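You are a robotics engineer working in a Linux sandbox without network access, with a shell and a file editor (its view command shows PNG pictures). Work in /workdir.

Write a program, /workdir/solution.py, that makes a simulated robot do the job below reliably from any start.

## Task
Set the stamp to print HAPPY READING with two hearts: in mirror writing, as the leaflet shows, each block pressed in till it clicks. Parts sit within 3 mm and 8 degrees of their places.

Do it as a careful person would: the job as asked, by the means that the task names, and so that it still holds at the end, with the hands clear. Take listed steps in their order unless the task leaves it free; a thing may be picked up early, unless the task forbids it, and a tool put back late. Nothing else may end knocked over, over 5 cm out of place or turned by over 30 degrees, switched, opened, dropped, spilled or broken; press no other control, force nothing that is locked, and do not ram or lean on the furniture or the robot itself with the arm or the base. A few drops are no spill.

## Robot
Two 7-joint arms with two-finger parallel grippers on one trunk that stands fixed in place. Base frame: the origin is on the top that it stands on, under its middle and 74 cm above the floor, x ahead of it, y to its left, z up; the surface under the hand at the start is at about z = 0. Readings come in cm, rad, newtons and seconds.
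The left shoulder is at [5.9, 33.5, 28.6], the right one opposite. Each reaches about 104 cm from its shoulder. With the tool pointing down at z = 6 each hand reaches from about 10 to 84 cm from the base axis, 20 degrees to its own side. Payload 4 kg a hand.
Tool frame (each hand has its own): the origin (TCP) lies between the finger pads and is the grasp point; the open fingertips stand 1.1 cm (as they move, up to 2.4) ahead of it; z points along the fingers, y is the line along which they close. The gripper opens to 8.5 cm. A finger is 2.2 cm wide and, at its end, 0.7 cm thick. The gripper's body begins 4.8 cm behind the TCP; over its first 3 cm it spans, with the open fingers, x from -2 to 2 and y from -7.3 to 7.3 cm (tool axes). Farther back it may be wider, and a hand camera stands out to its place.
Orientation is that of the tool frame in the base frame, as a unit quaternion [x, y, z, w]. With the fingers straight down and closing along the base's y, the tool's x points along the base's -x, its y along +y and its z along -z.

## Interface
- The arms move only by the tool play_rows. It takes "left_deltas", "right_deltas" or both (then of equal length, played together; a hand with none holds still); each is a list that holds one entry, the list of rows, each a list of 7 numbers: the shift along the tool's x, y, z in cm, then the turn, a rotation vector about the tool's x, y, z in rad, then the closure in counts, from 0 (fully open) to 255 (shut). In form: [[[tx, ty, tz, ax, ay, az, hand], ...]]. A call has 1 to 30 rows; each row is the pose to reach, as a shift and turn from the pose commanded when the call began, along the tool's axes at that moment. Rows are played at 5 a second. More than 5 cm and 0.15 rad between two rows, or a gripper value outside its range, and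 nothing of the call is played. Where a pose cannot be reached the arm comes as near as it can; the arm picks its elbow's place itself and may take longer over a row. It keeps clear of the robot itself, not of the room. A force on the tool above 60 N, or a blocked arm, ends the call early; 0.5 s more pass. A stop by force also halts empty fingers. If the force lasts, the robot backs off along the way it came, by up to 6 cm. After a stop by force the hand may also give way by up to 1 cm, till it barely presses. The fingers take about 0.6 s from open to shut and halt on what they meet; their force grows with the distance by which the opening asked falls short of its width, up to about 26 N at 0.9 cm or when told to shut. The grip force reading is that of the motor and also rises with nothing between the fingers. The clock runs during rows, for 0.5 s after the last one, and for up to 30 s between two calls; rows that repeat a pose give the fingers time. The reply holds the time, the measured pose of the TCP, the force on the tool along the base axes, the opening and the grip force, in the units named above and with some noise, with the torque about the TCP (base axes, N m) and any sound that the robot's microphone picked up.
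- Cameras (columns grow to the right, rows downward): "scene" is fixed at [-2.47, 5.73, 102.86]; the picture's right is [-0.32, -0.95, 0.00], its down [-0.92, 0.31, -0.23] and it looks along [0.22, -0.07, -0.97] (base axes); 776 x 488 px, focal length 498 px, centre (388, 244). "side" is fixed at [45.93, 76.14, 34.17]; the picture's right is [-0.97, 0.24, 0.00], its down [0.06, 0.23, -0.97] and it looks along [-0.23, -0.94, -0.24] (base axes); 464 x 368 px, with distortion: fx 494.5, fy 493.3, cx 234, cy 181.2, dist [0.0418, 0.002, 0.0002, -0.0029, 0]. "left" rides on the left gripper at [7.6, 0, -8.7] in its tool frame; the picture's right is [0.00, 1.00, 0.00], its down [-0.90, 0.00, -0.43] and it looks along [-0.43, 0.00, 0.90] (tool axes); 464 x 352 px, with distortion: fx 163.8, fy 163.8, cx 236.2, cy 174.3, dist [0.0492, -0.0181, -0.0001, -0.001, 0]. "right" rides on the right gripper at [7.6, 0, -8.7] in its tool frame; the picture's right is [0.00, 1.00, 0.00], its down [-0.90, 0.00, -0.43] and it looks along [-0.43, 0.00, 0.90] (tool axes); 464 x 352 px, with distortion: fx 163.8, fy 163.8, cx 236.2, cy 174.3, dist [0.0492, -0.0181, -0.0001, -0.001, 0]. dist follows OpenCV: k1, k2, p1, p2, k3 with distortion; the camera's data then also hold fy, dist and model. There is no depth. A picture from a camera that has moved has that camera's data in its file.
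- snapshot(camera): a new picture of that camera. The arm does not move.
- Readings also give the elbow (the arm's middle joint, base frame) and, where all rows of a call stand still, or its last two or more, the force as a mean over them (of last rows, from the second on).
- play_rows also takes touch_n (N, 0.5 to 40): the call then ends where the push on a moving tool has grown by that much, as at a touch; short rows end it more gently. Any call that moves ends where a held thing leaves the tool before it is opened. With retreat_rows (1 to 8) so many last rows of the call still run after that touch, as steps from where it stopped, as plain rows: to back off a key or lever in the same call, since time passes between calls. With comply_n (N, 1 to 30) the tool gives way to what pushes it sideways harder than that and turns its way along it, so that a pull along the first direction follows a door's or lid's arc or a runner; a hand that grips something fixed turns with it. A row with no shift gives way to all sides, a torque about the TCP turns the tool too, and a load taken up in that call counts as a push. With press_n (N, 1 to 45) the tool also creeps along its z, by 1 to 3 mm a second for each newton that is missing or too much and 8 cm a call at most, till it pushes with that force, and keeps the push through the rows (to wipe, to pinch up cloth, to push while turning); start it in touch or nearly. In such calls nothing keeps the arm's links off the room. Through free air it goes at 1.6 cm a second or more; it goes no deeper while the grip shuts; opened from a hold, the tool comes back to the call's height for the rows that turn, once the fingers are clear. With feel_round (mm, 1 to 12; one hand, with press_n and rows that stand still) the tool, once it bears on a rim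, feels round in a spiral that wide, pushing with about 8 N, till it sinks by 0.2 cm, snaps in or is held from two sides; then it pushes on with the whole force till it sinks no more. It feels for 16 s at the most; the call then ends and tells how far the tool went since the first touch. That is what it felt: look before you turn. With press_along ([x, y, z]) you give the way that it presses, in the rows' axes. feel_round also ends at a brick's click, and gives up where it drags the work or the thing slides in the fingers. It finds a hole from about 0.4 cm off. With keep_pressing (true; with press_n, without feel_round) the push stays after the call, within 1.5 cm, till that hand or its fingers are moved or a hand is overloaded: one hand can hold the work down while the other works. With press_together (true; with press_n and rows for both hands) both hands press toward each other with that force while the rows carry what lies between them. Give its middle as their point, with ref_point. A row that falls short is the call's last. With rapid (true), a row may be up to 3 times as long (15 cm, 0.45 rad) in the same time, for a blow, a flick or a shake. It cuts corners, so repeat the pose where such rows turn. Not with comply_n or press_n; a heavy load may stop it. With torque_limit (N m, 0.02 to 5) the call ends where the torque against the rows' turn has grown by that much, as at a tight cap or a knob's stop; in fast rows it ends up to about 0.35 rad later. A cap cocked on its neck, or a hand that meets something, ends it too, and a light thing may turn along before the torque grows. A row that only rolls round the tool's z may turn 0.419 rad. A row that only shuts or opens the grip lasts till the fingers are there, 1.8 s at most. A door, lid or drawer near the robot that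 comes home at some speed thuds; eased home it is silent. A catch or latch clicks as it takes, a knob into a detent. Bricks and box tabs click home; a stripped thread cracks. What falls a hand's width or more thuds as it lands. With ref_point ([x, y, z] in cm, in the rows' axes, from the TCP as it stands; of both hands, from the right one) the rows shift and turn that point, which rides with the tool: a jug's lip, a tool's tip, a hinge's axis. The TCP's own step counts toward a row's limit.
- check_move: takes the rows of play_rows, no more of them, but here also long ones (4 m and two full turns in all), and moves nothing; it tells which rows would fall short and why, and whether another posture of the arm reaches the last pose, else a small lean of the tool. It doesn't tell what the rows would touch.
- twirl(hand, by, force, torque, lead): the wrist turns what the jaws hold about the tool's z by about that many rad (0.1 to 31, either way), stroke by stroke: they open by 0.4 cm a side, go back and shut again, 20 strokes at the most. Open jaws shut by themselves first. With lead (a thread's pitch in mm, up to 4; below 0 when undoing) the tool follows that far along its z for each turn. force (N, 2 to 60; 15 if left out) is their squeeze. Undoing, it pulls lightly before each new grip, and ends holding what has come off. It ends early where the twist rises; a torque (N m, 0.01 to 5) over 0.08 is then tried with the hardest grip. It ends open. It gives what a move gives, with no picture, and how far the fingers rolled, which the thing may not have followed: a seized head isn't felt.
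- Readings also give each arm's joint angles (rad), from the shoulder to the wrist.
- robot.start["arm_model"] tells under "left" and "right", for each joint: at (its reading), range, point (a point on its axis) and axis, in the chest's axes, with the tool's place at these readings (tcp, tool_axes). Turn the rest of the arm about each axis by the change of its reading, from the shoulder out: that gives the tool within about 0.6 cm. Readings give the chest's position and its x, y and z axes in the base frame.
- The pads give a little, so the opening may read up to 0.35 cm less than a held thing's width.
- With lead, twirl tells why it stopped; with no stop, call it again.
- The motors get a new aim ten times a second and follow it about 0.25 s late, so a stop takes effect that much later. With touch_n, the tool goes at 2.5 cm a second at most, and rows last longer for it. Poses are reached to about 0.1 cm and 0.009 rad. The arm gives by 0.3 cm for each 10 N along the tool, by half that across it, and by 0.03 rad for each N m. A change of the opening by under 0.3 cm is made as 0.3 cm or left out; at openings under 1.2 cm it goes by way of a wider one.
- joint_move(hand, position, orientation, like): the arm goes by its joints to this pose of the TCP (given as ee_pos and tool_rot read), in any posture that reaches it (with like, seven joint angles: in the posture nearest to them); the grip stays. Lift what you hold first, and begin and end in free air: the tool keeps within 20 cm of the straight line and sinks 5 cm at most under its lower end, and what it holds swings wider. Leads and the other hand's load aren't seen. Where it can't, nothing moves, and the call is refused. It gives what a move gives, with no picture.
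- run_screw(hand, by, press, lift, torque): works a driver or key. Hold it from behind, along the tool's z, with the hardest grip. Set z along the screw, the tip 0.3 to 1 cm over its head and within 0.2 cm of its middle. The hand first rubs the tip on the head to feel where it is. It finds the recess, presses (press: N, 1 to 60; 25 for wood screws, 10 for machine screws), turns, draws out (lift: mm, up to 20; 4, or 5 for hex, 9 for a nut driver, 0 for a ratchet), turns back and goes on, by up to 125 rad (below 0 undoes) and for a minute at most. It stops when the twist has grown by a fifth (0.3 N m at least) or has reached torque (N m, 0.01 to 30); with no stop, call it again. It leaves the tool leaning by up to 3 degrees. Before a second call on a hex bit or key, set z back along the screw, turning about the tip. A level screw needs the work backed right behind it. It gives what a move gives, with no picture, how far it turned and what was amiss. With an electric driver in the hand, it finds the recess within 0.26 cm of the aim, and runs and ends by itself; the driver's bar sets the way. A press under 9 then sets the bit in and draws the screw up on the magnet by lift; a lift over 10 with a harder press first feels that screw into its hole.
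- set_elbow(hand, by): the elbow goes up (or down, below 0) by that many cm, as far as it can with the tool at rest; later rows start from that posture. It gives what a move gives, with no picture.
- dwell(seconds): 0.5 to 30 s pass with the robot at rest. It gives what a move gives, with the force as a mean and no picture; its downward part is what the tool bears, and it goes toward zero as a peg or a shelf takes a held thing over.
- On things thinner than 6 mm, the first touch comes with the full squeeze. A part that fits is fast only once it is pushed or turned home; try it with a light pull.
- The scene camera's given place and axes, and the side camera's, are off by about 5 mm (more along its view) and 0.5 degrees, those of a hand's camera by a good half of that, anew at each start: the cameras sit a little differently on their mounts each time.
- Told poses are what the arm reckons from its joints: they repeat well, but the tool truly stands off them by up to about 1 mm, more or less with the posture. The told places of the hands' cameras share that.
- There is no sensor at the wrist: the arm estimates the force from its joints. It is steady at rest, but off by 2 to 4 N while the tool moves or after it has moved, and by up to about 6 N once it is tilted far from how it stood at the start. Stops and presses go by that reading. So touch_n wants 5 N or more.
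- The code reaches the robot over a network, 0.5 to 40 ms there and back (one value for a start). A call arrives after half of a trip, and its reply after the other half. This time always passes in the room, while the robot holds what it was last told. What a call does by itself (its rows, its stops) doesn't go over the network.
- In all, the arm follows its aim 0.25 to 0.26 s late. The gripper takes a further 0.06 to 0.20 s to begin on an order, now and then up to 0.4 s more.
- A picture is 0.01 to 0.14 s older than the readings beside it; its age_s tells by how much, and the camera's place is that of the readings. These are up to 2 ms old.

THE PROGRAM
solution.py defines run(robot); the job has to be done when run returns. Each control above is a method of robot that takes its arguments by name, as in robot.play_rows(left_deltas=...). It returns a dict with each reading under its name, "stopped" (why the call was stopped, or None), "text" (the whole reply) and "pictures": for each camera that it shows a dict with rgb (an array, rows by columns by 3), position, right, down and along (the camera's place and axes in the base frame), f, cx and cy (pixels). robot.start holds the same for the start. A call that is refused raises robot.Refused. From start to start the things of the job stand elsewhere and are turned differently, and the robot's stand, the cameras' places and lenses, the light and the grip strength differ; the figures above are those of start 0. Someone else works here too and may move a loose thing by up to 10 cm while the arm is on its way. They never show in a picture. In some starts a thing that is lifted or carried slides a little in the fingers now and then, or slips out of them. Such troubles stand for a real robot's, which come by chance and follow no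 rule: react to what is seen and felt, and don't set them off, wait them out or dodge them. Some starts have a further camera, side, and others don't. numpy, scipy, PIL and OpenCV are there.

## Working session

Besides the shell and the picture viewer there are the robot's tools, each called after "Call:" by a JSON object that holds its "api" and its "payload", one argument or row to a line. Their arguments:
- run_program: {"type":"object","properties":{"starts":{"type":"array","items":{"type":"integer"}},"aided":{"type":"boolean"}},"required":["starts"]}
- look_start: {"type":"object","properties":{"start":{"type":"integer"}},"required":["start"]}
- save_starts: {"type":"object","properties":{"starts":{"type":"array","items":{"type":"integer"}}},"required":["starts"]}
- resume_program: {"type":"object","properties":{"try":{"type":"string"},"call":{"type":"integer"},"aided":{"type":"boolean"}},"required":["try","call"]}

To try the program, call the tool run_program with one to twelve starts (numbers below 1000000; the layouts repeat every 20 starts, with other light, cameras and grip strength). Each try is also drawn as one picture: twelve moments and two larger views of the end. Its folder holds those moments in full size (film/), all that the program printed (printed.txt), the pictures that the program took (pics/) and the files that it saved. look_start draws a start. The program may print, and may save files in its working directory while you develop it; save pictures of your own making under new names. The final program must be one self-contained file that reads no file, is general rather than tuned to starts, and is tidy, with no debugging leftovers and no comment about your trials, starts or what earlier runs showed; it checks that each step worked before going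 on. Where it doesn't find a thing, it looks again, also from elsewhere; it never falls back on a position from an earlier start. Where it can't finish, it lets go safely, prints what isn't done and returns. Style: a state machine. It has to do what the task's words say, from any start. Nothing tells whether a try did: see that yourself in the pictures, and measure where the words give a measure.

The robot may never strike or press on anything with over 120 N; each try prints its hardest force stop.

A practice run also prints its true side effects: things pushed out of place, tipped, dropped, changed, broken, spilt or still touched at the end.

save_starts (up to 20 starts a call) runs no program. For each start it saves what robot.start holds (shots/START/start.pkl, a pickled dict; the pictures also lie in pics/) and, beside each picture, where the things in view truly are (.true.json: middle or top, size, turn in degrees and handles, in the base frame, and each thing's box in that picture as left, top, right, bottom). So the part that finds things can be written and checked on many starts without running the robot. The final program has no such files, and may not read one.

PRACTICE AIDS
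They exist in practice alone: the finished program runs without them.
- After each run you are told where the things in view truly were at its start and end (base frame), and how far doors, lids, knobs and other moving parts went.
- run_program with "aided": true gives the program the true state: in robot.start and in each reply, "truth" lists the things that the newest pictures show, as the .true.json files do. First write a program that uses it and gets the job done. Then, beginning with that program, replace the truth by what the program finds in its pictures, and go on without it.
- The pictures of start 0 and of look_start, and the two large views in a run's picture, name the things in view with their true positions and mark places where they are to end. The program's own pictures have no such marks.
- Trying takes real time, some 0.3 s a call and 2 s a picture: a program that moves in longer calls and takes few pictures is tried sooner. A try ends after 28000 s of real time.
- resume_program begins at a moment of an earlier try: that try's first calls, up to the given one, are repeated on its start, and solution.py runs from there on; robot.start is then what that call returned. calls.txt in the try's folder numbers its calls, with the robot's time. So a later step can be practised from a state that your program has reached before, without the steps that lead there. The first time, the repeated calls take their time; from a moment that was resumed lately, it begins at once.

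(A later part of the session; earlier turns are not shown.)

```bash
cd /workdir && ls && ls runs && cat src/10_head.py src/20_geometry.py src/30_arm.py
```

```text
dev
pics
runs
shots
solution.py
src
start0
002_start2
003_start3
004_start3
005_start3
006_start3
007_start3
008_start0
008_start10
"""Set the greeting stamp to print HAPPY READING with two hearts.

The hands' cameras find and read the blocks. In the leaflet's order each block is
picked, stood upright first where need be, set in its socket and pressed till it clicks.
Lengths are in cm; a pose is a 4 x 4 matrix in the base frame.
"""
import functools
import itertools
from collections import namedtuple

import cv2
import numpy as np
from scipy.optimize import least_squares
from scipy.spatial.transform import Rotation

# The kit. A block's frame lies in its middle: z out of its face, y to the top of its glyph.
# The mount's frame lies in the middle of its top, with the axes of a block that is set in it.
TEXT = "*HAPPY*READING"                  # in the leaflet's order; * is a heart
BLOCK = np.array([2.1, 2.3, 2.5])
PEG = np.array([1.3, 1.6, 0.8])
BODY_MIDDLE = np.array([0.0, 0.0, PEG[2] / 2])
MOUNT = np.array([18.4, 10.4, 2.6])
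SOCKET = np.array([1.37, 1.67])
SOCKETS = np.array([[(3 - k) * 2.25, y, 0.0] for y in (2.5, -2.5) for k in range(7)])
SEAT_HEIGHT = BLOCK[2] / 2 - PEG[2]
MAT = np.array([76.0, 33.0, 0.8])
MOUNT_TOP = MAT[2] + MOUNT[2]

X, Y, Z = np.eye(3)
TOOL_DOWN = np.diag([-1.0, 1.0, -1.0])
FULLY_OPEN = 8.5


# ---------------------------------------------------------------- geometry

Box = namedtuple("Box", "pose half rounding", defaults=[0.0])


def spin(axis, angle):
    """Rotation matrices about a unit axis."""
    cross = np.cross(np.eye(3), axis)
    angle = np.asarray(angle, float)[..., None, None]
    return np.eye(3) + np.sin(angle) * cross + (1 - np.cos(angle)) * (cross @ cross)


def frame(position=(0, 0, 0), rotation=np.eye(3)):
    position = np.asarray(position, float)
    pose = np.zeros(np.broadcast_shapes(position.shape[:-1], rotation.shape[:-2]) + (4, 4))
    pose[..., :3, :3], pose[..., :3, 3], pose[..., 3, 3] = rotation, position, 1
    return pose


def level(x, y, z, yaw):
    return frame((x, y, z), spin(Z, yaw))


def inverse(pose):
    return np.linalg.inv(pose)


def place(pose, points):
    """Points of a frame, or of many frames, in the parent's axes."""
    return points @ np.swapaxes(pose[..., :3, :3], -1, -2) + pose[..., None, :3, 3]


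def shifted(pose, shift):
    return frame(shift) @ pose


def nudged(pose, step):
    """The pose after a shift and a turn about its own origin, both in the parent's axes."""
    step = np.asarray(step, float)
    turn = Rotation.from_rotvec(step[..., 3:]).as_matrix()
    return frame(pose[..., :3, 3] + step[..., :3], turn @ pose[..., :3, :3])


def difference(start, end):
    """The shift and turn from one pose to another, in the axes of the first."""
    step = inverse(start) @ end
    return np.concatenate([step[..., :3, 3], Rotation.from_matrix(step[..., :3, :3]).as_rotvec()], -1)


def length(vectors):
    return np.linalg.norm(vectors, axis=-1)


def apart(first, second):
    return length(first[..., :3, 3] - second[..., :3, 3])


def yaw_of(pose):
    return np.arctan2(pose[..., 1, 0], pose[..., 0, 0])


def wrapped(angle, period=2 * np.pi):
    return (angle + period / 2) % period - period / 2


def straight(start, end, step=4.5, turn=0.14):
    """Poses on the straight way between two, without the first."""
    shift, rotation = np.split(difference(start, end), 2)
    count = int(max(1, np.ceil(length(shift) / step), np.ceil(length(rotation) / turn)))
    share = np.arange(1, count + 1)[:, None] / count
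    return start @ frame(share * shift, Rotation.from_rotvec(share * rotation).as_matrix())


def span_box(low, high, pose=np.eye(4), rounding=0.0):
    low, high = np.minimum(low, high), np.maximum(low, high)
    return Box(pose @ frame((low + high) / 2), (high - low) / 2, rounding)


def rod(start, end, radius):
    start, end = np.asarray(start, float), np.asarray(end, float)
    turn = Rotation.align_vectors([end - start], [Z])[0].as_matrix()
    return Box(frame((start + end) / 2, turn), Z * length(end - start) / 2, radius)


def moved_boxes(pose, boxes, rounding=0.0):
    return [Box(pose @ box.pose, box.half, box.rounding + rounding) for box in boxes]


def box_skin(box, spacing):
    """Points all over the surface of a box."""
    axes = [np.linspace(-half, half, int(np.ceil(2 * half / spacing)) + 1) for half in box.half]
    points = np.array(list(itertools.product(*axes)))
    return place(box.pose, points[np.isclose(np.abs(points), box.half).any(1)])


def gap(points, boxes, most=5.0):
    """The distance of each point from the nearest box, below zero inside of one."""
    flat = points.reshape(-1, 3)
    result = np.full(len(flat), most)
    for box in boxes:
        reach = np.abs(box.pose[:3, :3]) @ box.half + box.rounding + most
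        near = np.flatnonzero(np.abs(flat[:, 2] - box.pose[2, 3]) < reach[2])
        for axis in (1, 0):
            near = near[np.abs(flat[near, axis] - box.pose[axis, 3]) < reach[axis]]
        out = np.abs((flat[near] - box.pose[:3, 3]) @ box.pose[:3, :3]) - box.half
        distance = length(np.maximum(out, 0)) + np.minimum(out.max(1), 0) - box.rounding
        result[near] = np.minimum(result[near], distance)
    return result.reshape(points.shape[:-1])


def hidden(eye, points, boxes):
    """Whether a box stands between the eye and each point."""
    result = np.zeros(points.shape[:-1], bool)
    for box in boxes:
        origin = (eye - box.pose[:3, 3]) @ box.pose[:3, :3]
        rays = (points - eye) @ box.pose[:3, :3] + 1e-9
        half = box.half + box.rounding
        first, second = (-half - origin) / rays, (half - origin) / rays
        enter, leave = np.minimum(first, second).max(-1), np.maximum(first, second).min(-1)
        result |= (enter < leave) & (enter < 1) & (leave > 0)
    return result


BODY = span_box(-BLOCK / 2 + Z * PEG[2], BLOCK / 2)
BLOCK_BOXES = [BODY, Box(frame(Z * (PEG[2] - BLOCK[2]) / 2), PEG / 2)]
BLOCK_CORNERS = np.vstack([box_skin(box, 9) for box in BLOCK_BOXES])
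BLOCK_SKIN = np.vstack([box_skin(box, 1.2) for box in BLOCK_BOXES])
MOUNT_BOX = Box(frame(-Z * MOUNT[2] / 2), MOUNT / 2)


# ---------------------------------------------------------------- the robot's shape and reach

TRUNK = [rod((0, 0, -5), (0, 0, 5), 5.2), span_box((-11, -2.8, 8.2), (7.4, 2.8, 10.9)),
         rod((0.3, 0, 11), (-20, 0, 80), 2.0)]
HOUSINGS = [span_box((5.5, -2, -12.3), (9.8, 2, -7.8)), span_box((-6.2, -2, -12.5), (-3, 2, -7.5)),
            span_box((-3.8, -4.2, -15), (3.8, 4.2, -7.2)), span_box((0, -4.6, -18.5), (8, 4.6, -15))]
TWISTS = (0.0, 0.5, -0.5, 1.0, -1.0)     # of the upper arm; at 0 the elbow stands highest


def fingertip(opening):
    """How far the fingertips stand ahead of the TCP; the fingers swing on links of 5.75 cm."""
    return np.sqrt(5.75 ** 2 - (opening / 2 - 0.55) ** 2) - 3.32


def finger_boxes(opening):
    tip, inner = fingertip(opening), opening / 2
    links = [(1.1, 0.72, -1.0, 0.0), (1.1, 1.15, -2.2, -1.0), (1.35, 1.7, -3.6, -2.2),
             (1.35, 3.0, -5.4, -3.6), (2.0, 1.4, -9.5, -4.6), (1.4, min(4.0, 7.3 - inner), -11.0, -5.4)]
    return [span_box((-width, side * inner, tip + back), (width, side * (inner + thickness), tip + front))
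            for width, thickness, back, front in links for side in (1, -1)]


@functools.lru_cache
def gripper_skin(opening):
    boxes = finger_boxes(opening) + HOUSINGS
    return np.vstack([box_skin(box, 0.56 if k < 4 else 1.4 if k < 8 else 2.3) for k, box in enumerate(boxes)])


class Arm:
    """The kinematics of one arm, for many postures at once."""

    def __init__(self, model, chest):
        self.at, self.limits = np.array(model["at"]), np.array(model["range"])
        self.points = np.array(model["point"]) + chest
        self.axes = np.array(model["axis"]) / length(model["axis"])[:, None]
        self.tool = frame(np.array(model["tcp"]) + chest, np.array(model["tool_axes"]).T)
        self.shoulder = np.append(self.points[0, :2], self.points[1, 2])
        self.upper, self.fore = length(self.points[[3, 5]] - self.points[[1, 3]])
        self.wrist = length(self.points[5] - self.tool[:3, 3])
        self.pedestal = [rod(self.shoulder * [1, 1, 0], self.shoulder - 13 * Z, 4.8),
                         rod(self.shoulder - 6 * Z, self.shoulder, 6.5)]

    def forward(self, joints):
        """The tool's poses, and a point on each joint's axis and its direction."""
        rotation, shift, points, axes = np.eye(3)[None].repeat(len(joints), 0), 0, [], []
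        for k in range(7):
            points.append(rotation @ self.points[k] + shift)
            axes.append(rotation @ self.axes[k])
            rotation = rotation @ spin(self.axes[k], joints[:, k] - self.at[k])
            shift = points[-1] - rotation @ self.points[k]
        return frame(shift, rotation) @ self.tool, np.stack(points, 1), np.stack(axes, 1)

    def solve(self, poses, twist):
        """The joints that reach each pose with this twist of the upper arm, and how far they miss it."""
        target, pointing = poses[:, :3, 3], poses[:, :3, 2]
        wrist = target - self.wrist * pointing - self.shoulder
        out = length(wrist[:, :2])
        span = np.clip(length(wrist), 20, self.upper + self.fore - 0.5)
        joints = np.zeros((len(poses), 7))
        joints[:, 0] = np.arctan2(wrist[:, 1], wrist[:, 0]) * np.sign(self.axes[0, 2])
        joints[:, 3] = np.arccos((span ** 2 - self.upper ** 2 - self.fore ** 2) / (2 * self.upper * self.fore))
        joints[:, 1] = np.arctan2(out, wrist[:, 2]) - np.arcsin(self.fore * np.sin(joints[:, 3]) / span)
        lean = np.arctan2((pointing[:, :2] * wrist[:, :2]).sum(1) / out, -pointing[:, 2])
        joints[:, 5] = np.pi - lean - joints[:, 1] - joints[:, 3]
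        free = [0, 1, 3, 4, 5]
        for turn in range(15):
            joints[:, 2] = twist * min(1, turn / 4)
            tool, points, axes = self.forward(joints)
            error = np.hstack([target - tool[:, :3, 3], 30 * (pointing - tool[:, :3, 2])])
            rates = np.concatenate([np.cross(axes, tool[:, None, :3, 3] - points),
                                    30 * np.cross(axes, tool[:, None, :3, 2])], 2)[:, free]
            step = np.linalg.solve(rates @ rates.swapaxes(1, 2) + 2 * np.eye(5), rates @ error[..., None])[..., 0]
            joints[:, free] += step / np.maximum(1, 2 * np.abs(step).max(1, keepdims=True))
        tool, _, axes = self.forward(joints)
        joints[:, 6] = np.arctan2((np.cross(tool[:, :3, 0], poses[:, :3, 0]) * axes[:, 6]).sum(1),
                                  (tool[:, :3, 0] * poses[:, :3, 0]).sum(1))
        return joints, length(error)

    def follow(self, joints, poses):
        """The postures that rows through these poses lead to: the joints move as little as they can."""
        postures = []
        for pose in poses:
            for _ in range(3):
                tool, points, axes = (part[0] for part in self.forward(joints[None]))
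                error = (difference(tool, pose).reshape(2, 3) @ tool[:3, :3].T * [[1], [30]]).ravel()
                rates = np.hstack([np.cross(axes, tool[:3, 3] - points), 30 * axes])
                joints = joints + rates @ np.linalg.solve(rates.T @ rates + 0.5 * np.eye(6), error)
            postures.append(joints)
        return np.array(postures)

    def slack(self, joints):
        """How far the nearest joint is from its end."""
        return np.minimum(joints - self.limits[:, 0], self.limits[:, 1] - joints).min(-1)

    def link_gap(self, joints, boxes):
        """How far the links stay from the boxes, and the wrist from the arm's own pedestal."""
        tool, points, _ = self.forward(joints)
        flange = tool[:, :3, 3] - 14 * tool[:, :3, 2]
        share = np.linspace(0, 1, 7)[:, None]
        links = [start[:, None] + share * (end - start)[:, None] for start, end in
                 ((points[:, 2], points[:, 3]), (points[:, 3], points[:, 5]), (points[:, 5], flange))]
        return np.min([gap(links[0], boxes, 14).min(1) - 6.0, gap(links[1], boxes, 14).min(1) - 5.5,
                       gap(links[2], boxes + self.pedestal, 14).min(1) - 4.8], 0)

    def boxes(self, joints):
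        """The room that the arm takes in one posture."""
        tool, points, _ = (part[0] for part in self.forward(joints[None]))
        return self.pedestal + [rod(points[1], points[3], 6.0), rod(points[3], points[5], 5.5),
                                rod(points[5], tool[:3, 3] - 12 * tool[:3, 2], 5.0),
                                span_box((-6, -7, -18), (10, 7, 2), tool)]
```

```bash
cd /workdir && cat src/60_hand.py dev/collect.py dev/cam.py dev/mont.py dev/build.py
```

```text
# ---------------------------------------------------------------- moving

class Mishap(Exception):
    """A step did not go as planned."""


class Hand:
    """One arm with its gripper and camera: plans its ways and moves along them."""

    def __init__(self, name, robot, cell):
        self.name, self.robot, self.cell = name, robot, cell
        self.arm = Arm(robot.start["arm_model"][name], np.array(robot.start["chest position"]))
        self.other = None
        self.aim = self.pose             # the pose last commanded
        self.opening = FULLY_OPEN        # the opening last commanded
        self.load = None                 # the pose of the held block in the tool's frame
        self.correction = None           # from the camera's told pose to its true one

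    def reading(self, name):
        return np.array(self.cell.readings[f"{self.name}_{name}"], float)

    @property
    def pose(self):
        return frame(self.reading("ee_pos"), Rotation.from_quat(self.reading("tool_rot")).as_matrix())

    @property
    def joints(self):
        return self.reading("joint angles")

    @property
    def push(self):
        return self.reading("ft_force")[2]

    def structure(self):
        """What the whole arm has to stay well clear of."""
        return TRUNK + self.cell.surroundings() + self.other.arm.boxes(self.other.joints)

    def skin(self, opening=None):
        if self.load is None:
            return gripper_skin(round(self.opening if opening is None else opening, 1))
        return np.vstack([gripper_skin(round(float(self.reading("width")), 1)), place(self.load, BLOCK_SKIN)])

    def room(self, poses, skin, things):
        """The clearance of the gripper at each pose: from the things, and less a margin from the structure."""
        points = place(poses, skin)
        return np.minimum(gap(points, things, 1.5), gap(points, self.structure() + self.arm.pedestal, 2.5) - 1).min(-1)

    def postures(self, sequences):
        """For each sequence of nearby poses, the best posture at its first and a cost, infinite if there is none."""
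        count, steps = sequences.shape[:2]
        twist = np.repeat(TWISTS, count * steps)
        joints, miss = self.arm.solve(np.tile(sequences.reshape(-1, 4, 4), (len(TWISTS), 1, 1)), twist)
        slack, room = self.arm.slack(joints), self.arm.link_gap(joints, self.structure() + [TABLE])
        cost = (np.abs(twist) + 6 * np.maximum(0, 0.25 - slack) + 0.4 * np.maximum(0, 4 - room)
                + 4 * np.maximum(0, 0.55 - joints[:, 3]) + 5 * np.maximum(0, 0.3 - np.abs(joints[:, 5])))
        cost[(miss > 0.3) | (slack < 0.04) | (room < 1) | (joints[:, 3] < 0.3)] = np.inf
        joints = joints.reshape(len(TWISTS), count, steps, 7)
        cost = cost.reshape(len(TWISTS), count, steps).max(2)
        cost[np.ptp(joints, axis=2).max(-1) > 0.9] = np.inf
        best = cost.argmin(0), np.arange(count)
        return joints[best][:, 0], cost[best]

    def rows(self, poses):
        closure = float(np.clip(255 * (1 - self.opening / FULLY_OPEN), 0, 255))
        return {f"{self.name}_deltas": [[[*map(float, row), closure] for row in difference(self.aim, poses)]]}

    def play(self, poses, pressing=False, **options):
        """Go through the poses. Unless it is pressing, the hand has to arrive."""
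        for first in range(0, len(poses), 30):
            batch = poses[first:first + 30]
            reply = self.cell.note(self.robot.play_rows(**self.rows(batch), **options))
            self.aim = batch[-1]
            shift, turn = np.split(difference(self.aim, self.pose), 2)
            if reply["stopped"] or not pressing and (length(shift) > 0.45 or length(turn) > 0.05):
                self.aim = self.pose
                raise Mishap(f"the {self.name} hand did not arrive: {reply['stopped'] or 'it fell short'}")

    def move(self, *poses, step=4.5, pressing=False):
        way = [straight(start, end, step) for start, end in zip((self.aim,) + poses, poses)]
        self.play(np.concatenate(way), pressing)

    def set_opening(self, opening):
        self.opening = opening
        self.play(self.aim[None].repeat(2, 0), pressing=True)

    def can_reach(self, *poses):
        return "every row is in reach" in self.robot.check_move(**self.rows(np.array(poses)))["text"]

    def sweep(self, start, end):
        """Postures on the joints' straight way, about a row apart."""
        fine = start + np.linspace(0, 1, 60)[:, None] * (end - start)
        poses = self.arm.forward(fine)[0]
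        steps = difference(poses[:-1], poses[1:])
        rows = np.cumsum(np.r_[0, np.maximum(length(steps[:, :3]) / 4.2, length(steps[:, 3:]) / 0.135) + 1e-6])
        share = np.interp(np.linspace(0, rows[-1], int(rows[-1]) + 2), rows, np.linspace(0, 1, 60))
        return start + share[:, None] * (end - start)

    def find_way(self, goal, posture, skin):
        """A free way to the goal: how far to rise at either end, and the postures to pass between them."""
        things = self.cell.things()
        ends = np.array([self.aim, goal])
        needed = min(0.7, self.room(ends, skin, things).min() - 0.05)
        for detour, rise in itertools.product((False, True), (0, 2, 5, 9, 15)):
            tops = shifted(ends, Z * np.minimum(rise, np.maximum(0, 12 + rise - ends[:, 2, 3]))[:, None])
            climbs = [straight(end, top, 2.0) for end, top in zip(ends, tops)]
            climbed = [self.arm.follow(joints, climb) for joints, climb in zip((self.joints, posture), climbs)]
            stations = [climbed[0][-1], climbed[1][-1]]
            if detour:
                middle = (stations[0] + stations[1]) / 2
                front = np.sign(self.arm.axes[0, 2]) * np.sign(-self.arm.shoulder[1]) * 0.5
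                stations.insert(1, np.array([front, 0.15, 0, 1.9, 0, 1.1, middle[6]]))
            joints = np.vstack([self.sweep(*pair) for pair in zip(stations, stations[1:])])
            poses = np.concatenate([self.arm.forward(joints)[0]] + climbs)
            if self.posture_is_fine(np.vstack([joints] + climbed), 0.0) and self.room(poses, skin, things).min() > needed:
                return tops, stations
        raise Mishap(f"the {self.name} hand has no free way")

    def posture_is_fine(self, joints, slack):
        room = self.arm.link_gap(joints, self.structure() + [TABLE])
        return self.arm.slack(joints).min() > slack and room.min() > 0.5

    def travel(self, goal, posture, opening=None, then=()):
        """Go to the goal through free air, in a posture that also suits the poses to follow."""
        tops, stations = self.find_way(goal, posture, self.skin(opening))
        joints = np.vstack([self.sweep(*pair)[1:] for pair in zip(stations, stations[1:])])
        corners = np.concatenate([[self.aim, tops[0]], self.arm.forward(joints[:-1])[0], [tops[1], goal]])
        way = np.concatenate([straight(start, end, 4.8, 0.148) for start, end in zip(corners, corners[1:])
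                              if np.abs(difference(start, end)).max() > 1e-6] + [[goal]])
        foreseen = self.arm.follow(self.joints, np.concatenate([way, np.reshape(then, (-1, 4, 4))]))
        if opening is not None:
            self.opening = opening
        slack = min(0.08, self.arm.slack(self.joints) - 0.01)
        if (self.posture_is_fine(foreseen, slack) and np.abs(foreseen[len(way) - 1] - posture)[1:6].max() < 0.9
                and np.abs(np.diff(foreseen, axis=0)).max(initial=0) < 0.5):
            self.play(way)
            return
        self.move(tops[0])
        for joints in stations[1:]:
            self.swing(joints)
        self.move(goal)

    def swing(self, joints):
        """Go to a posture by the joints."""
        pose = self.arm.forward(joints[None])[0][0]
        try:
            reply = self.cell.note(self.robot.joint_move(
                hand=self.name, position=pose[:3, 3].tolist(), like=joints.tolist(),
                orientation=Rotation.from_matrix(pose[:3, :3]).as_quat().tolist()))
        except self.robot.Refused as refusal:
            raise Mishap(f"the {self.name} arm cannot swing there: {refusal}") from None
        self.aim = self.pose if reply["stopped"] else pose
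        if reply["stopped"]:
            raise Mishap(f"the {self.name} arm was stopped: {reply['stopped']}")

    def effort(self, postures):
        """Roughly the seconds that it takes to get to each posture."""
        return (np.abs(postures - self.joints) * [2.5, 2.5, 1, 2, 1.5, 1.5, 1.4]).max(-1)

    def park(self):
        """Wait high above the arm's own side, out of the other's way."""
        spot = self.arm.shoulder + [27, 6 * np.sign(self.arm.shoulder[1]), 13]
        if length(self.pose[:3, 3] - spot) < 3:
            return
        poses = frame(spot, spin(Z, np.radians(np.arange(0, 360, 20))) @ TOOL_DOWN)
        postures, cost = self.postures(poses[:, None])
        best = np.argmin(cost + self.effort(postures) + 0.3 * np.abs(postures[:, 6]))
        self.travel(poses[best], postures[best])

    def viewpoints(self, point, height, earlier=()):
        """Poses from which the camera sees the point from about this height, the best first, with costs."""
        options = list(itertools.product(np.radians(np.arange(0, 360, 30)), np.radians([0, 25, -25, 45]), (7.0, 3.0)))
        yaw, tilt, ahead = np.array(options).T
        rotations = spin(Z, yaw) @ TOOL_DOWN @ spin(Y, tilt)
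        poses = frame(point, rotations) @ frame(-np.c_[ahead, 0 * ahead, 0 * ahead + height + CAMERA_SPOT[2]])
        postures, cost = self.postures(poses[:, None])
        cost += 2.5 * np.abs(tilt) + 0.1 * (7 - ahead) + 0.3 * self.effort(postures)
        cost[self.room(poses, self.skin(FULLY_OPEN), self.cell.things()) < 0.8] = np.inf
        eyes = place(poses, CAMERA_SPOT[None])[:, 0]
        cost[hidden(point, eyes, moved_boxes(np.eye(4), TRUNK + self.arm.pedestal + self.other.arm.pedestal, -0.3))] = np.inf
        for eye in earlier:
            cost += 4 * np.exp(-(length(eyes - eye) / (0.45 * height)) ** 2)
        return [(cost[k], poses[k], postures[k]) for k in np.argsort(cost) if np.isfinite(cost[k])]

import pickle, time
CAMERA_SPOT = np.array([7.6, 0, -8.7])
TABLE = span_box((-200, -200, -50), (200, 200, 0))
BOARDS={0:(34,-5.5),1:(34,-15.5)}
class Cell:
    def __init__(s, robot):
        s.readings=dict(robot.start); s.tr=robot.start['truth']
        p=robot.start['pictures']['scene']
        xs,ys=np.meshgrid(np.arange(0,60,.25),np.arange(-70,55,.25),indexing='ij')
        c=(np.stack([xs,ys,xs*0+.8],-1)-p['position'])@np.array([p['right'],p['down'],p['along']]).T
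        im=cv2.remap(p['rgb'],np.float32(c[...,0]/c[...,2]*p['f']+p['cx']),np.float32(c[...,1]/c[...,2]*p['f']+p['cy']),cv2.INTER_LINEAR).astype(np.float32)
        b=np.float32(im[...,2]>1.35*im[...,0]+5)
        k=np.full((148,320),-2,np.float32); k[8:-8,8:-8]=1
        r=cv2.filter2D(b,-1,k,borderType=cv2.BORDER_CONSTANT); i=np.unravel_index(r.argmax(),r.shape)
        s.mat=level(xs[i],ys[i],0,-np.pi/2); print('mat',xs[i],ys[i])
    def note(s,r): s.readings.update(r); return r
    def surroundings(s):
        lean=s.mat@frame((0,MAT[1]/2+.5,0),spin(X,np.radians(-32)))
        return [span_box((-45,0,0),(45,30,33),lean),span_box((58,-150,0),(90,150,200),s.mat)]
    def things(s):
        out=[TABLE,span_box(-MAT/2*[1,1,0],MAT/2*[1,1,2],s.mat)]
        for o in s.tr:
            if o['name'] in('stamp block','stamp mount'): out.append(Box(level(*o['centre'],np.radians(o['yaw'])),np.array(o['size'])/2))
        return out
def run(robot):
    cell=Cell(robot); H={n:Hand(n,robot,cell) for n in ('left','right')}
    H['left'].other=H['right']; H['right'].other=H['left']
    shots=[]
    def snap(h,tag):
        r=robot.snapshot(camera=h.name); shots.append(dict(cam=h.name,tag=tag,pictures=r['pictures'],truth=r['truth'],pose=h.pose,width=float(h.reading('width')),joints=h.joints))
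    def look(h,pt,height,tag,earlier=()):
        t=time.time(); v=h.viewpoints(np.array(pt,float),height,earlier); t1=time.time()-t; c0=cell.readings['clock']
        for c,pose,q in v[:3]:
            try: h.travel(pose,q,FULLY_OPEN)
            except Mishap as e: print('  mishap',tag,e,np.round(pose[:3,3],1)); continue
            snap(h,tag); print(h.name,tag,np.round(pt,1),'cost %.1f plan %.1f wall %.1f sim %.1f'%(c,t1,time.time()-t,cell.readings['clock']-c0),np.round(h.joints-q,1)); return place(pose,CAMERA_SPOT[None])[0]
        print('NO VIEW',h.name,tag,pt)
    blocks=[o for o in cell.tr if o['name']=='stamp block']; m=cell.tr[0]
    for h in H.values(): h.park()
    r=robot.snapshot(camera='scene'); shots.append(dict(cam='scene',tag='parked',pictures=r['pictures'],truth=r['truth']))
    if sum(o['name']=='stamp block' for o in r['truth'])>len(blocks): cell.tr=r['truth']; blocks=[o for o in cell.tr if o['name']=='stamp block']
    best={}
    for i,o in enumerate(blocks):
        c={n:(h.viewpoints(np.array(o['centre']),14)+[(99,)])[0][0]+0.02*abs(o['centre'][1]-h.arm.shoulder[1]) for n,h in H.items()}
        best[i]=min(c,key=c.get)
    for h in H.values():
        side=np.sign(h.arm.shoulder[1])
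        for k in range(3):
            yaws=np.radians(np.arange(0,360,15.)); 
            poses=frame([*m['centre'][:2],9.5],spin(Z,yaws)@TOOL_DOWN)@frame([-2.5,0,0])
            q,c=h.postures(poses[:,None])
            if k==0: want=np.sign(h.joints[6])*np.array([1.7,0,-1.7])
            b=np.argmin(c+3*np.abs(q[:,6]-want[k]))
            try: h.travel(poses[b],q[b],FULLY_OPEN); snap(h,'calib')
            except Mishap as e: print('calib',e)
        for dx,dy in ((2,9),(2,27),(-19,28),(-21,11)):
            look(h,cell.mat[:3,3]+[dx,side*dy,1.5],24,'survey')
        todo=[i for i in best if best[i]==h.name]
        while todo:
            i=min(todo,key=lambda i:length(np.array(blocks[i]['centre'])-h.pose[:3,3])); todo.remove(i)
            eyes=[]
            for k in range(3 if blocks[i]['tilt'] else 1):
                e=look(h,blocks[i]['centre'],15,f'b{i}',eyes)
                if e is not None: eyes.append(e)
        try: h.park()
        except Mishap as e: print('park',e)
    pickle.dump(shots,open('shots.pkl','wb'))
import numpy as np, cv2, pickle
def proj(p,P):
    R=np.array([p['right'],p['down'],p['along']],float)
    c=(np.asarray(P,float)-p['position'])@R.T
    x=c[...,0]/c[...,2]; y=c[...,1]/c[...,2]
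    k1,k2,p1,p2,k3=p.get('dist',np.zeros(5))
    r=x*x+y*y; g=1+r*(k1+r*(k2+r*k3))
    u=x*g+2*p1*x*y+p2*(r+2*x*x); v=y*g+p1*(r+2*y*y)+2*p2*x*y
    return np.stack([p['f']*u+p['cx'],p.get('fy',p['f'])*v+p['cy']],-1)
def rect(p,z,xr,yr,s):
    xs=np.arange(xr[1],xr[0],-1/s); ys=np.arange(yr[1],yr[0],-1/s)
    X,Y=np.meshgrid(xs,ys,indexing='ij')
    uv=proj(p,np.stack([X,Y,X*0+z],-1)).astype(np.float32)
    return cv2.remap(np.ascontiguousarray(p['rgb'][:,:,::-1]),uv[...,0],uv[...,1],cv2.INTER_CUBIC)
def ray(p,uv):
    K=np.array([[p['f'],0,p['cx']],[0,p.get('fy',p['f']),p['cy']],[0,0,1.]])
    n=cv2.undistortPoints(np.array(uv,float).reshape(-1,1,2),K,np.array(p.get('dist',np.zeros(5))))[:,0]
    R=np.array([p['right'],p['down'],p['along']],float)
    return np.c_[n,np.ones(len(n))]@R
def onz(p,uv,z):
    d=ray(p,uv); return p['position']+d*((z-p['position'][2])/d[:,2:3])
import pickle,cv2,numpy as np,sys
def mont(ims,cols,out):
    h=max(i.shape[0] for i in ims); w=max(i.shape[1] for i in ims)
    ims=[np.pad(i,((0,h-i.shape[0]),(0,w-i.shape[1]),(0,0))) for i in ims]
    while len(ims)%cols: ims.append(ims[0]*0)
    cv2.imwrite(out,np.vstack([np.hstack(ims[k:k+cols]) for k in range(0,len(ims),cols)]))
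if __name__=='__main__':
    S=pickle.load(open(sys.argv[1]+'/shots.pkl','rb'))
    x0,y0,x1,y1,z,cols=eval(sys.argv[2])
    idx=eval(sys.argv[3]) if len(sys.argv)>3 else range(len(S))
    ims=[]
    for i in idx:
        s=S[i]
        im=cv2.resize(s['pictures'][s['cam']]['rgb'][y0:y1,x0:x1,::-1],None,fx=z,fy=z,interpolation=cv2.INTER_CUBIC)
        cv2.putText(im,f"{i} {s['tag']}",(3,14),0,.5,(0,255,255),1); ims.append(im)
    mont(ims,cols,'/workdir/dev/a.png')
import sys,glob
parts=sys.argv[1:] or sorted(glob.glob('/workdir/src/*.py'))
open('/workdir/solution.py','w').write(''.join(open(p).read() for p in parts))
```

```bash
cd /workdir && python3 -c "
import pickle
for r in ('008_start0','008_start10'):
    S=pickle.load(open(f'runs/{r}/shots.pkl','rb'))
    print([(i,s['cam'][0],s['tag']) for i,s in enumerate(S)])
print(S[3]['pictures'][S[3]['cam']].keys())
print(S[3]['truth'][:3])
"; python3 dev/mont.py runs/008_start0 "0,0,464,352,1,4" "range(1,17)"
```

```text
[(0, 's', 'parked'), (1, 'l', 'calib'), (2, 'l', 'calib'), (3, 'l', 'calib'), (4, 'l', 'survey'), (5, 'l', 'survey'), (6, 'l', 'survey'), (7, 'l', 'survey'), (8, 'l', 'b9'), (9, 'l', 'b8'), (10, 'l', 'b5'), (11, 'l', 'b3'), (12, 'l', 'b6'), (13, 'l', 'b10'), (14, 'l', 'b7'), (15, 'r', 'calib'), (16, 'r', 'calib'), (17, 'r', 'calib'), (18, 'r', 'survey'), (19, 'r', 'survey'), (20, 'r', 'survey'), (21, 'r', 'survey'), (22, 'r', 'b13'), (23, 'r', 'b4'), (24, 'r', 'b1'), (25, 'r', 'b0'), (26, 'r', 'b11'), (27, 'r', 'b12'), (28, 'r', 'b12'), (29, 'r', 'b12'), (30, 'r', 'b2')]
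[(0, 's', 'parked'), (1, 'l', 'calib'), (2, 'l', 'calib'), (3, 'l', 'calib'), (4, 'l', 'survey'), (5, 'l', 'survey'), (6, 'l', 'survey'), (7, 'l', 'survey'), (8, 'l', 'b8'), (9, 'l', 'b3'), (10, 'l', 'b11'), (11, 'l', 'b0'), (12, 'l', 'b5'), (13, 'l', 'b10'), (14, 'l', 'b2'), (15, 'l', 'b6'), (16, 'l', 'b4'), (17, 'l', 'b9'), (18, 'l', 'b9'), (19, 'l', 'b9'), (20, 'r', 'calib'), (21, 'r', 'calib'), (22, 'r', 'calib'), (23, 'r', 'survey'), (24, 'r', 'survey'), (25, 'r', 'survey'), (26, 'r', 'survey'), (27, 'r', 'b13'), (28, 'r', 'b7'), (29, 'r', 'b1'), (30, 'r', 'b12')]
dict_keys(['position', 'right', 'down', 'along', 'f', 'cx', 'cy', 'fy', 'dist', 'model', 'age_s', 'rgb'])
[{'name': 'stamp mount', 'centre': [36.0, -5.0, 2.1], 'size': [18.4, 10.4, 2.6], 'yaw': -75.0, 'tilt': 0, 'foot_top_z': [0.8, 3.4]}, {'name': 'stamp block', 'centre': [41.1, 18.7, 2.1], 'size': [2.1, 2.3, 2.5], 'yaw': 136.0, 'tilt': 0, 'foot_top_z': [0.8, 3.3]}, {'name': 'stamp block', 'centre': [27.5, -17.9, 2.1], 'size': [2.1, 2.3, 2.5], 'yaw': -105.0, 'tilt': 0, 'foot_top_z': [0.8, 3.3]}]
```

View /workdir/dev/a.png

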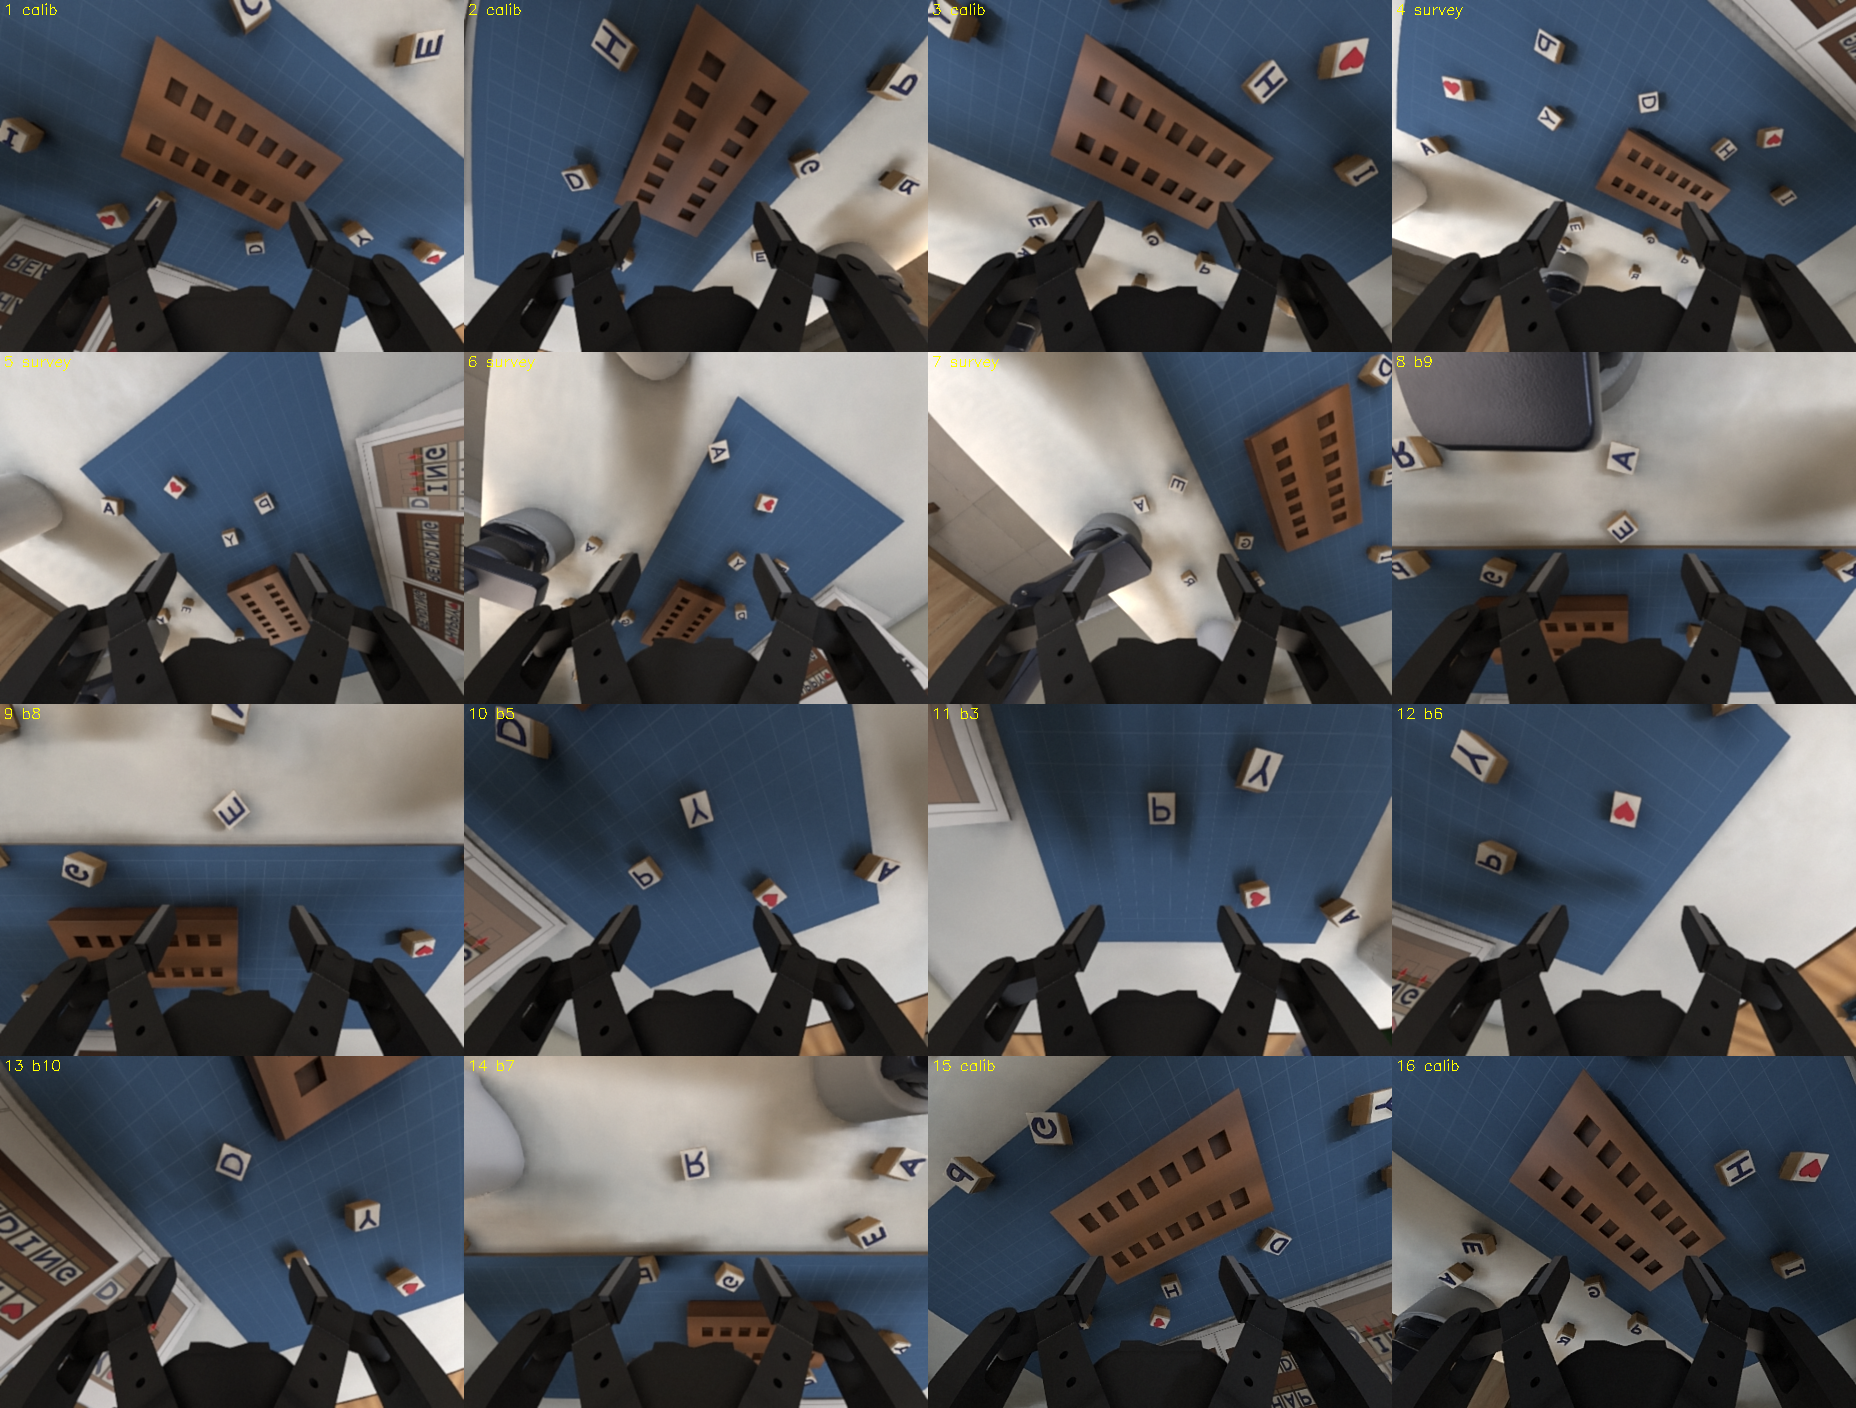

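```bash
cd /workdir && python3 -c "
import json,pickle
for n in range(20):
    t=json.load(open(f'shots/{n}/pics/000_scene.true.json'))
    t=t if isinstance(t,list) else t.get('things',t)
    b=[o for o in t if o['name']=='stamp block']; m=[o for o in t if o['name']=='stamp mount']
    s=pickle.load(open(f'shots/{n}/start.pkl','rb'))
    print(n,len(b),'side' if 'side' in s['pictures'] else '-',m[0]['centre'][:2],m[0]['yaw'],[(o['centre'],o['tilt']) for o in b if o['tilt']])
"; sed -i "s/; print(h.name,tag,np.round(pt,1),'cost.*np.round(h.joints-q,1)); return/; return/" dev/collect.py; grep -n "snap(h,tag)" dev/collect.py; python3 dev/build.py src/10_head.py src/20_geometry.py src/30_arm.py src/60_hand.py dev/collect.py
```

```text
0 14 side [29.5, -5.5] -90.0 [([15.6, -39.4, 1.1], 60)]
1 14 side [29.5, -15.5] -90.0 [([14.6, 7.6, 1.1], 90)]
2 14 side [34.4, -9.5] -169.0 [([12.9, -9.8, 1.3], 180)]
3 14 side [29.5, 4.5] -90.0 [([15.9, 11.8, 1.1], 90), ([13.5, -20.7, 1.3], 180)]
4 14 side [34.3, -19.3] 158.0 [([9.4, 16.0, 1.2], 90)]
5 14 side [24.5, -0.5] -90.0 [([9.8, 11.0, 1.2], 90)]
6 14 side [28.0, -14.7] -90.0 [([15.5, -24.9, 1.2], 90), ([13.3, 5.3, 1.3], 180)]
7 13 side [31.3, -16.2] -54.0 [([12.4, -12.7, 1.3], 180), ([15.0, -23.7, 1.1], 90)]
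8 14 side [37.9, 1.5] 150.0 [([14.5, 22.0, 1.2], 90), ([15.0, -1.6, 1.2], 90)]
9 14 side [29.5, 4.5] -90.0 [([13.1, 15.9, 1.3], 180)]
10 14 side [36.0, -5.0] -75.0 [([11.4, 38.6, 1.1], 90)]
11 14 side [29.5, -5.5] -90.0 []
12 14 side [29.5, -5.5] -90.0 [([12.8, -39.2, 1.3], 180)]
13 14 side [24.5, -10.5] -90.0 []
14 14 side [36.4, -11.8] 1.0 [([12.8, 29.0, 1.3], 180)]
15 14 side [28.1, -0.5] -113.0 []
16 14 side [24.5, -5.5] -90.0 []
17 14 side [38.2, -16.4] -89.0 []
18 14 side [31.7, -18.0] -88.0 [([8.6, 8.9, 1.3], 180)]
19 14 side [29.5, 4.5] -90.0 [([14.7, 22.8, 1.1], 90), ([15.7, 12.9, 1.1], 90)]
30:    def snap(h,tag):
37:            snap(h,tag); return place(pose,CAMERA_SPOT[None])[0]
```

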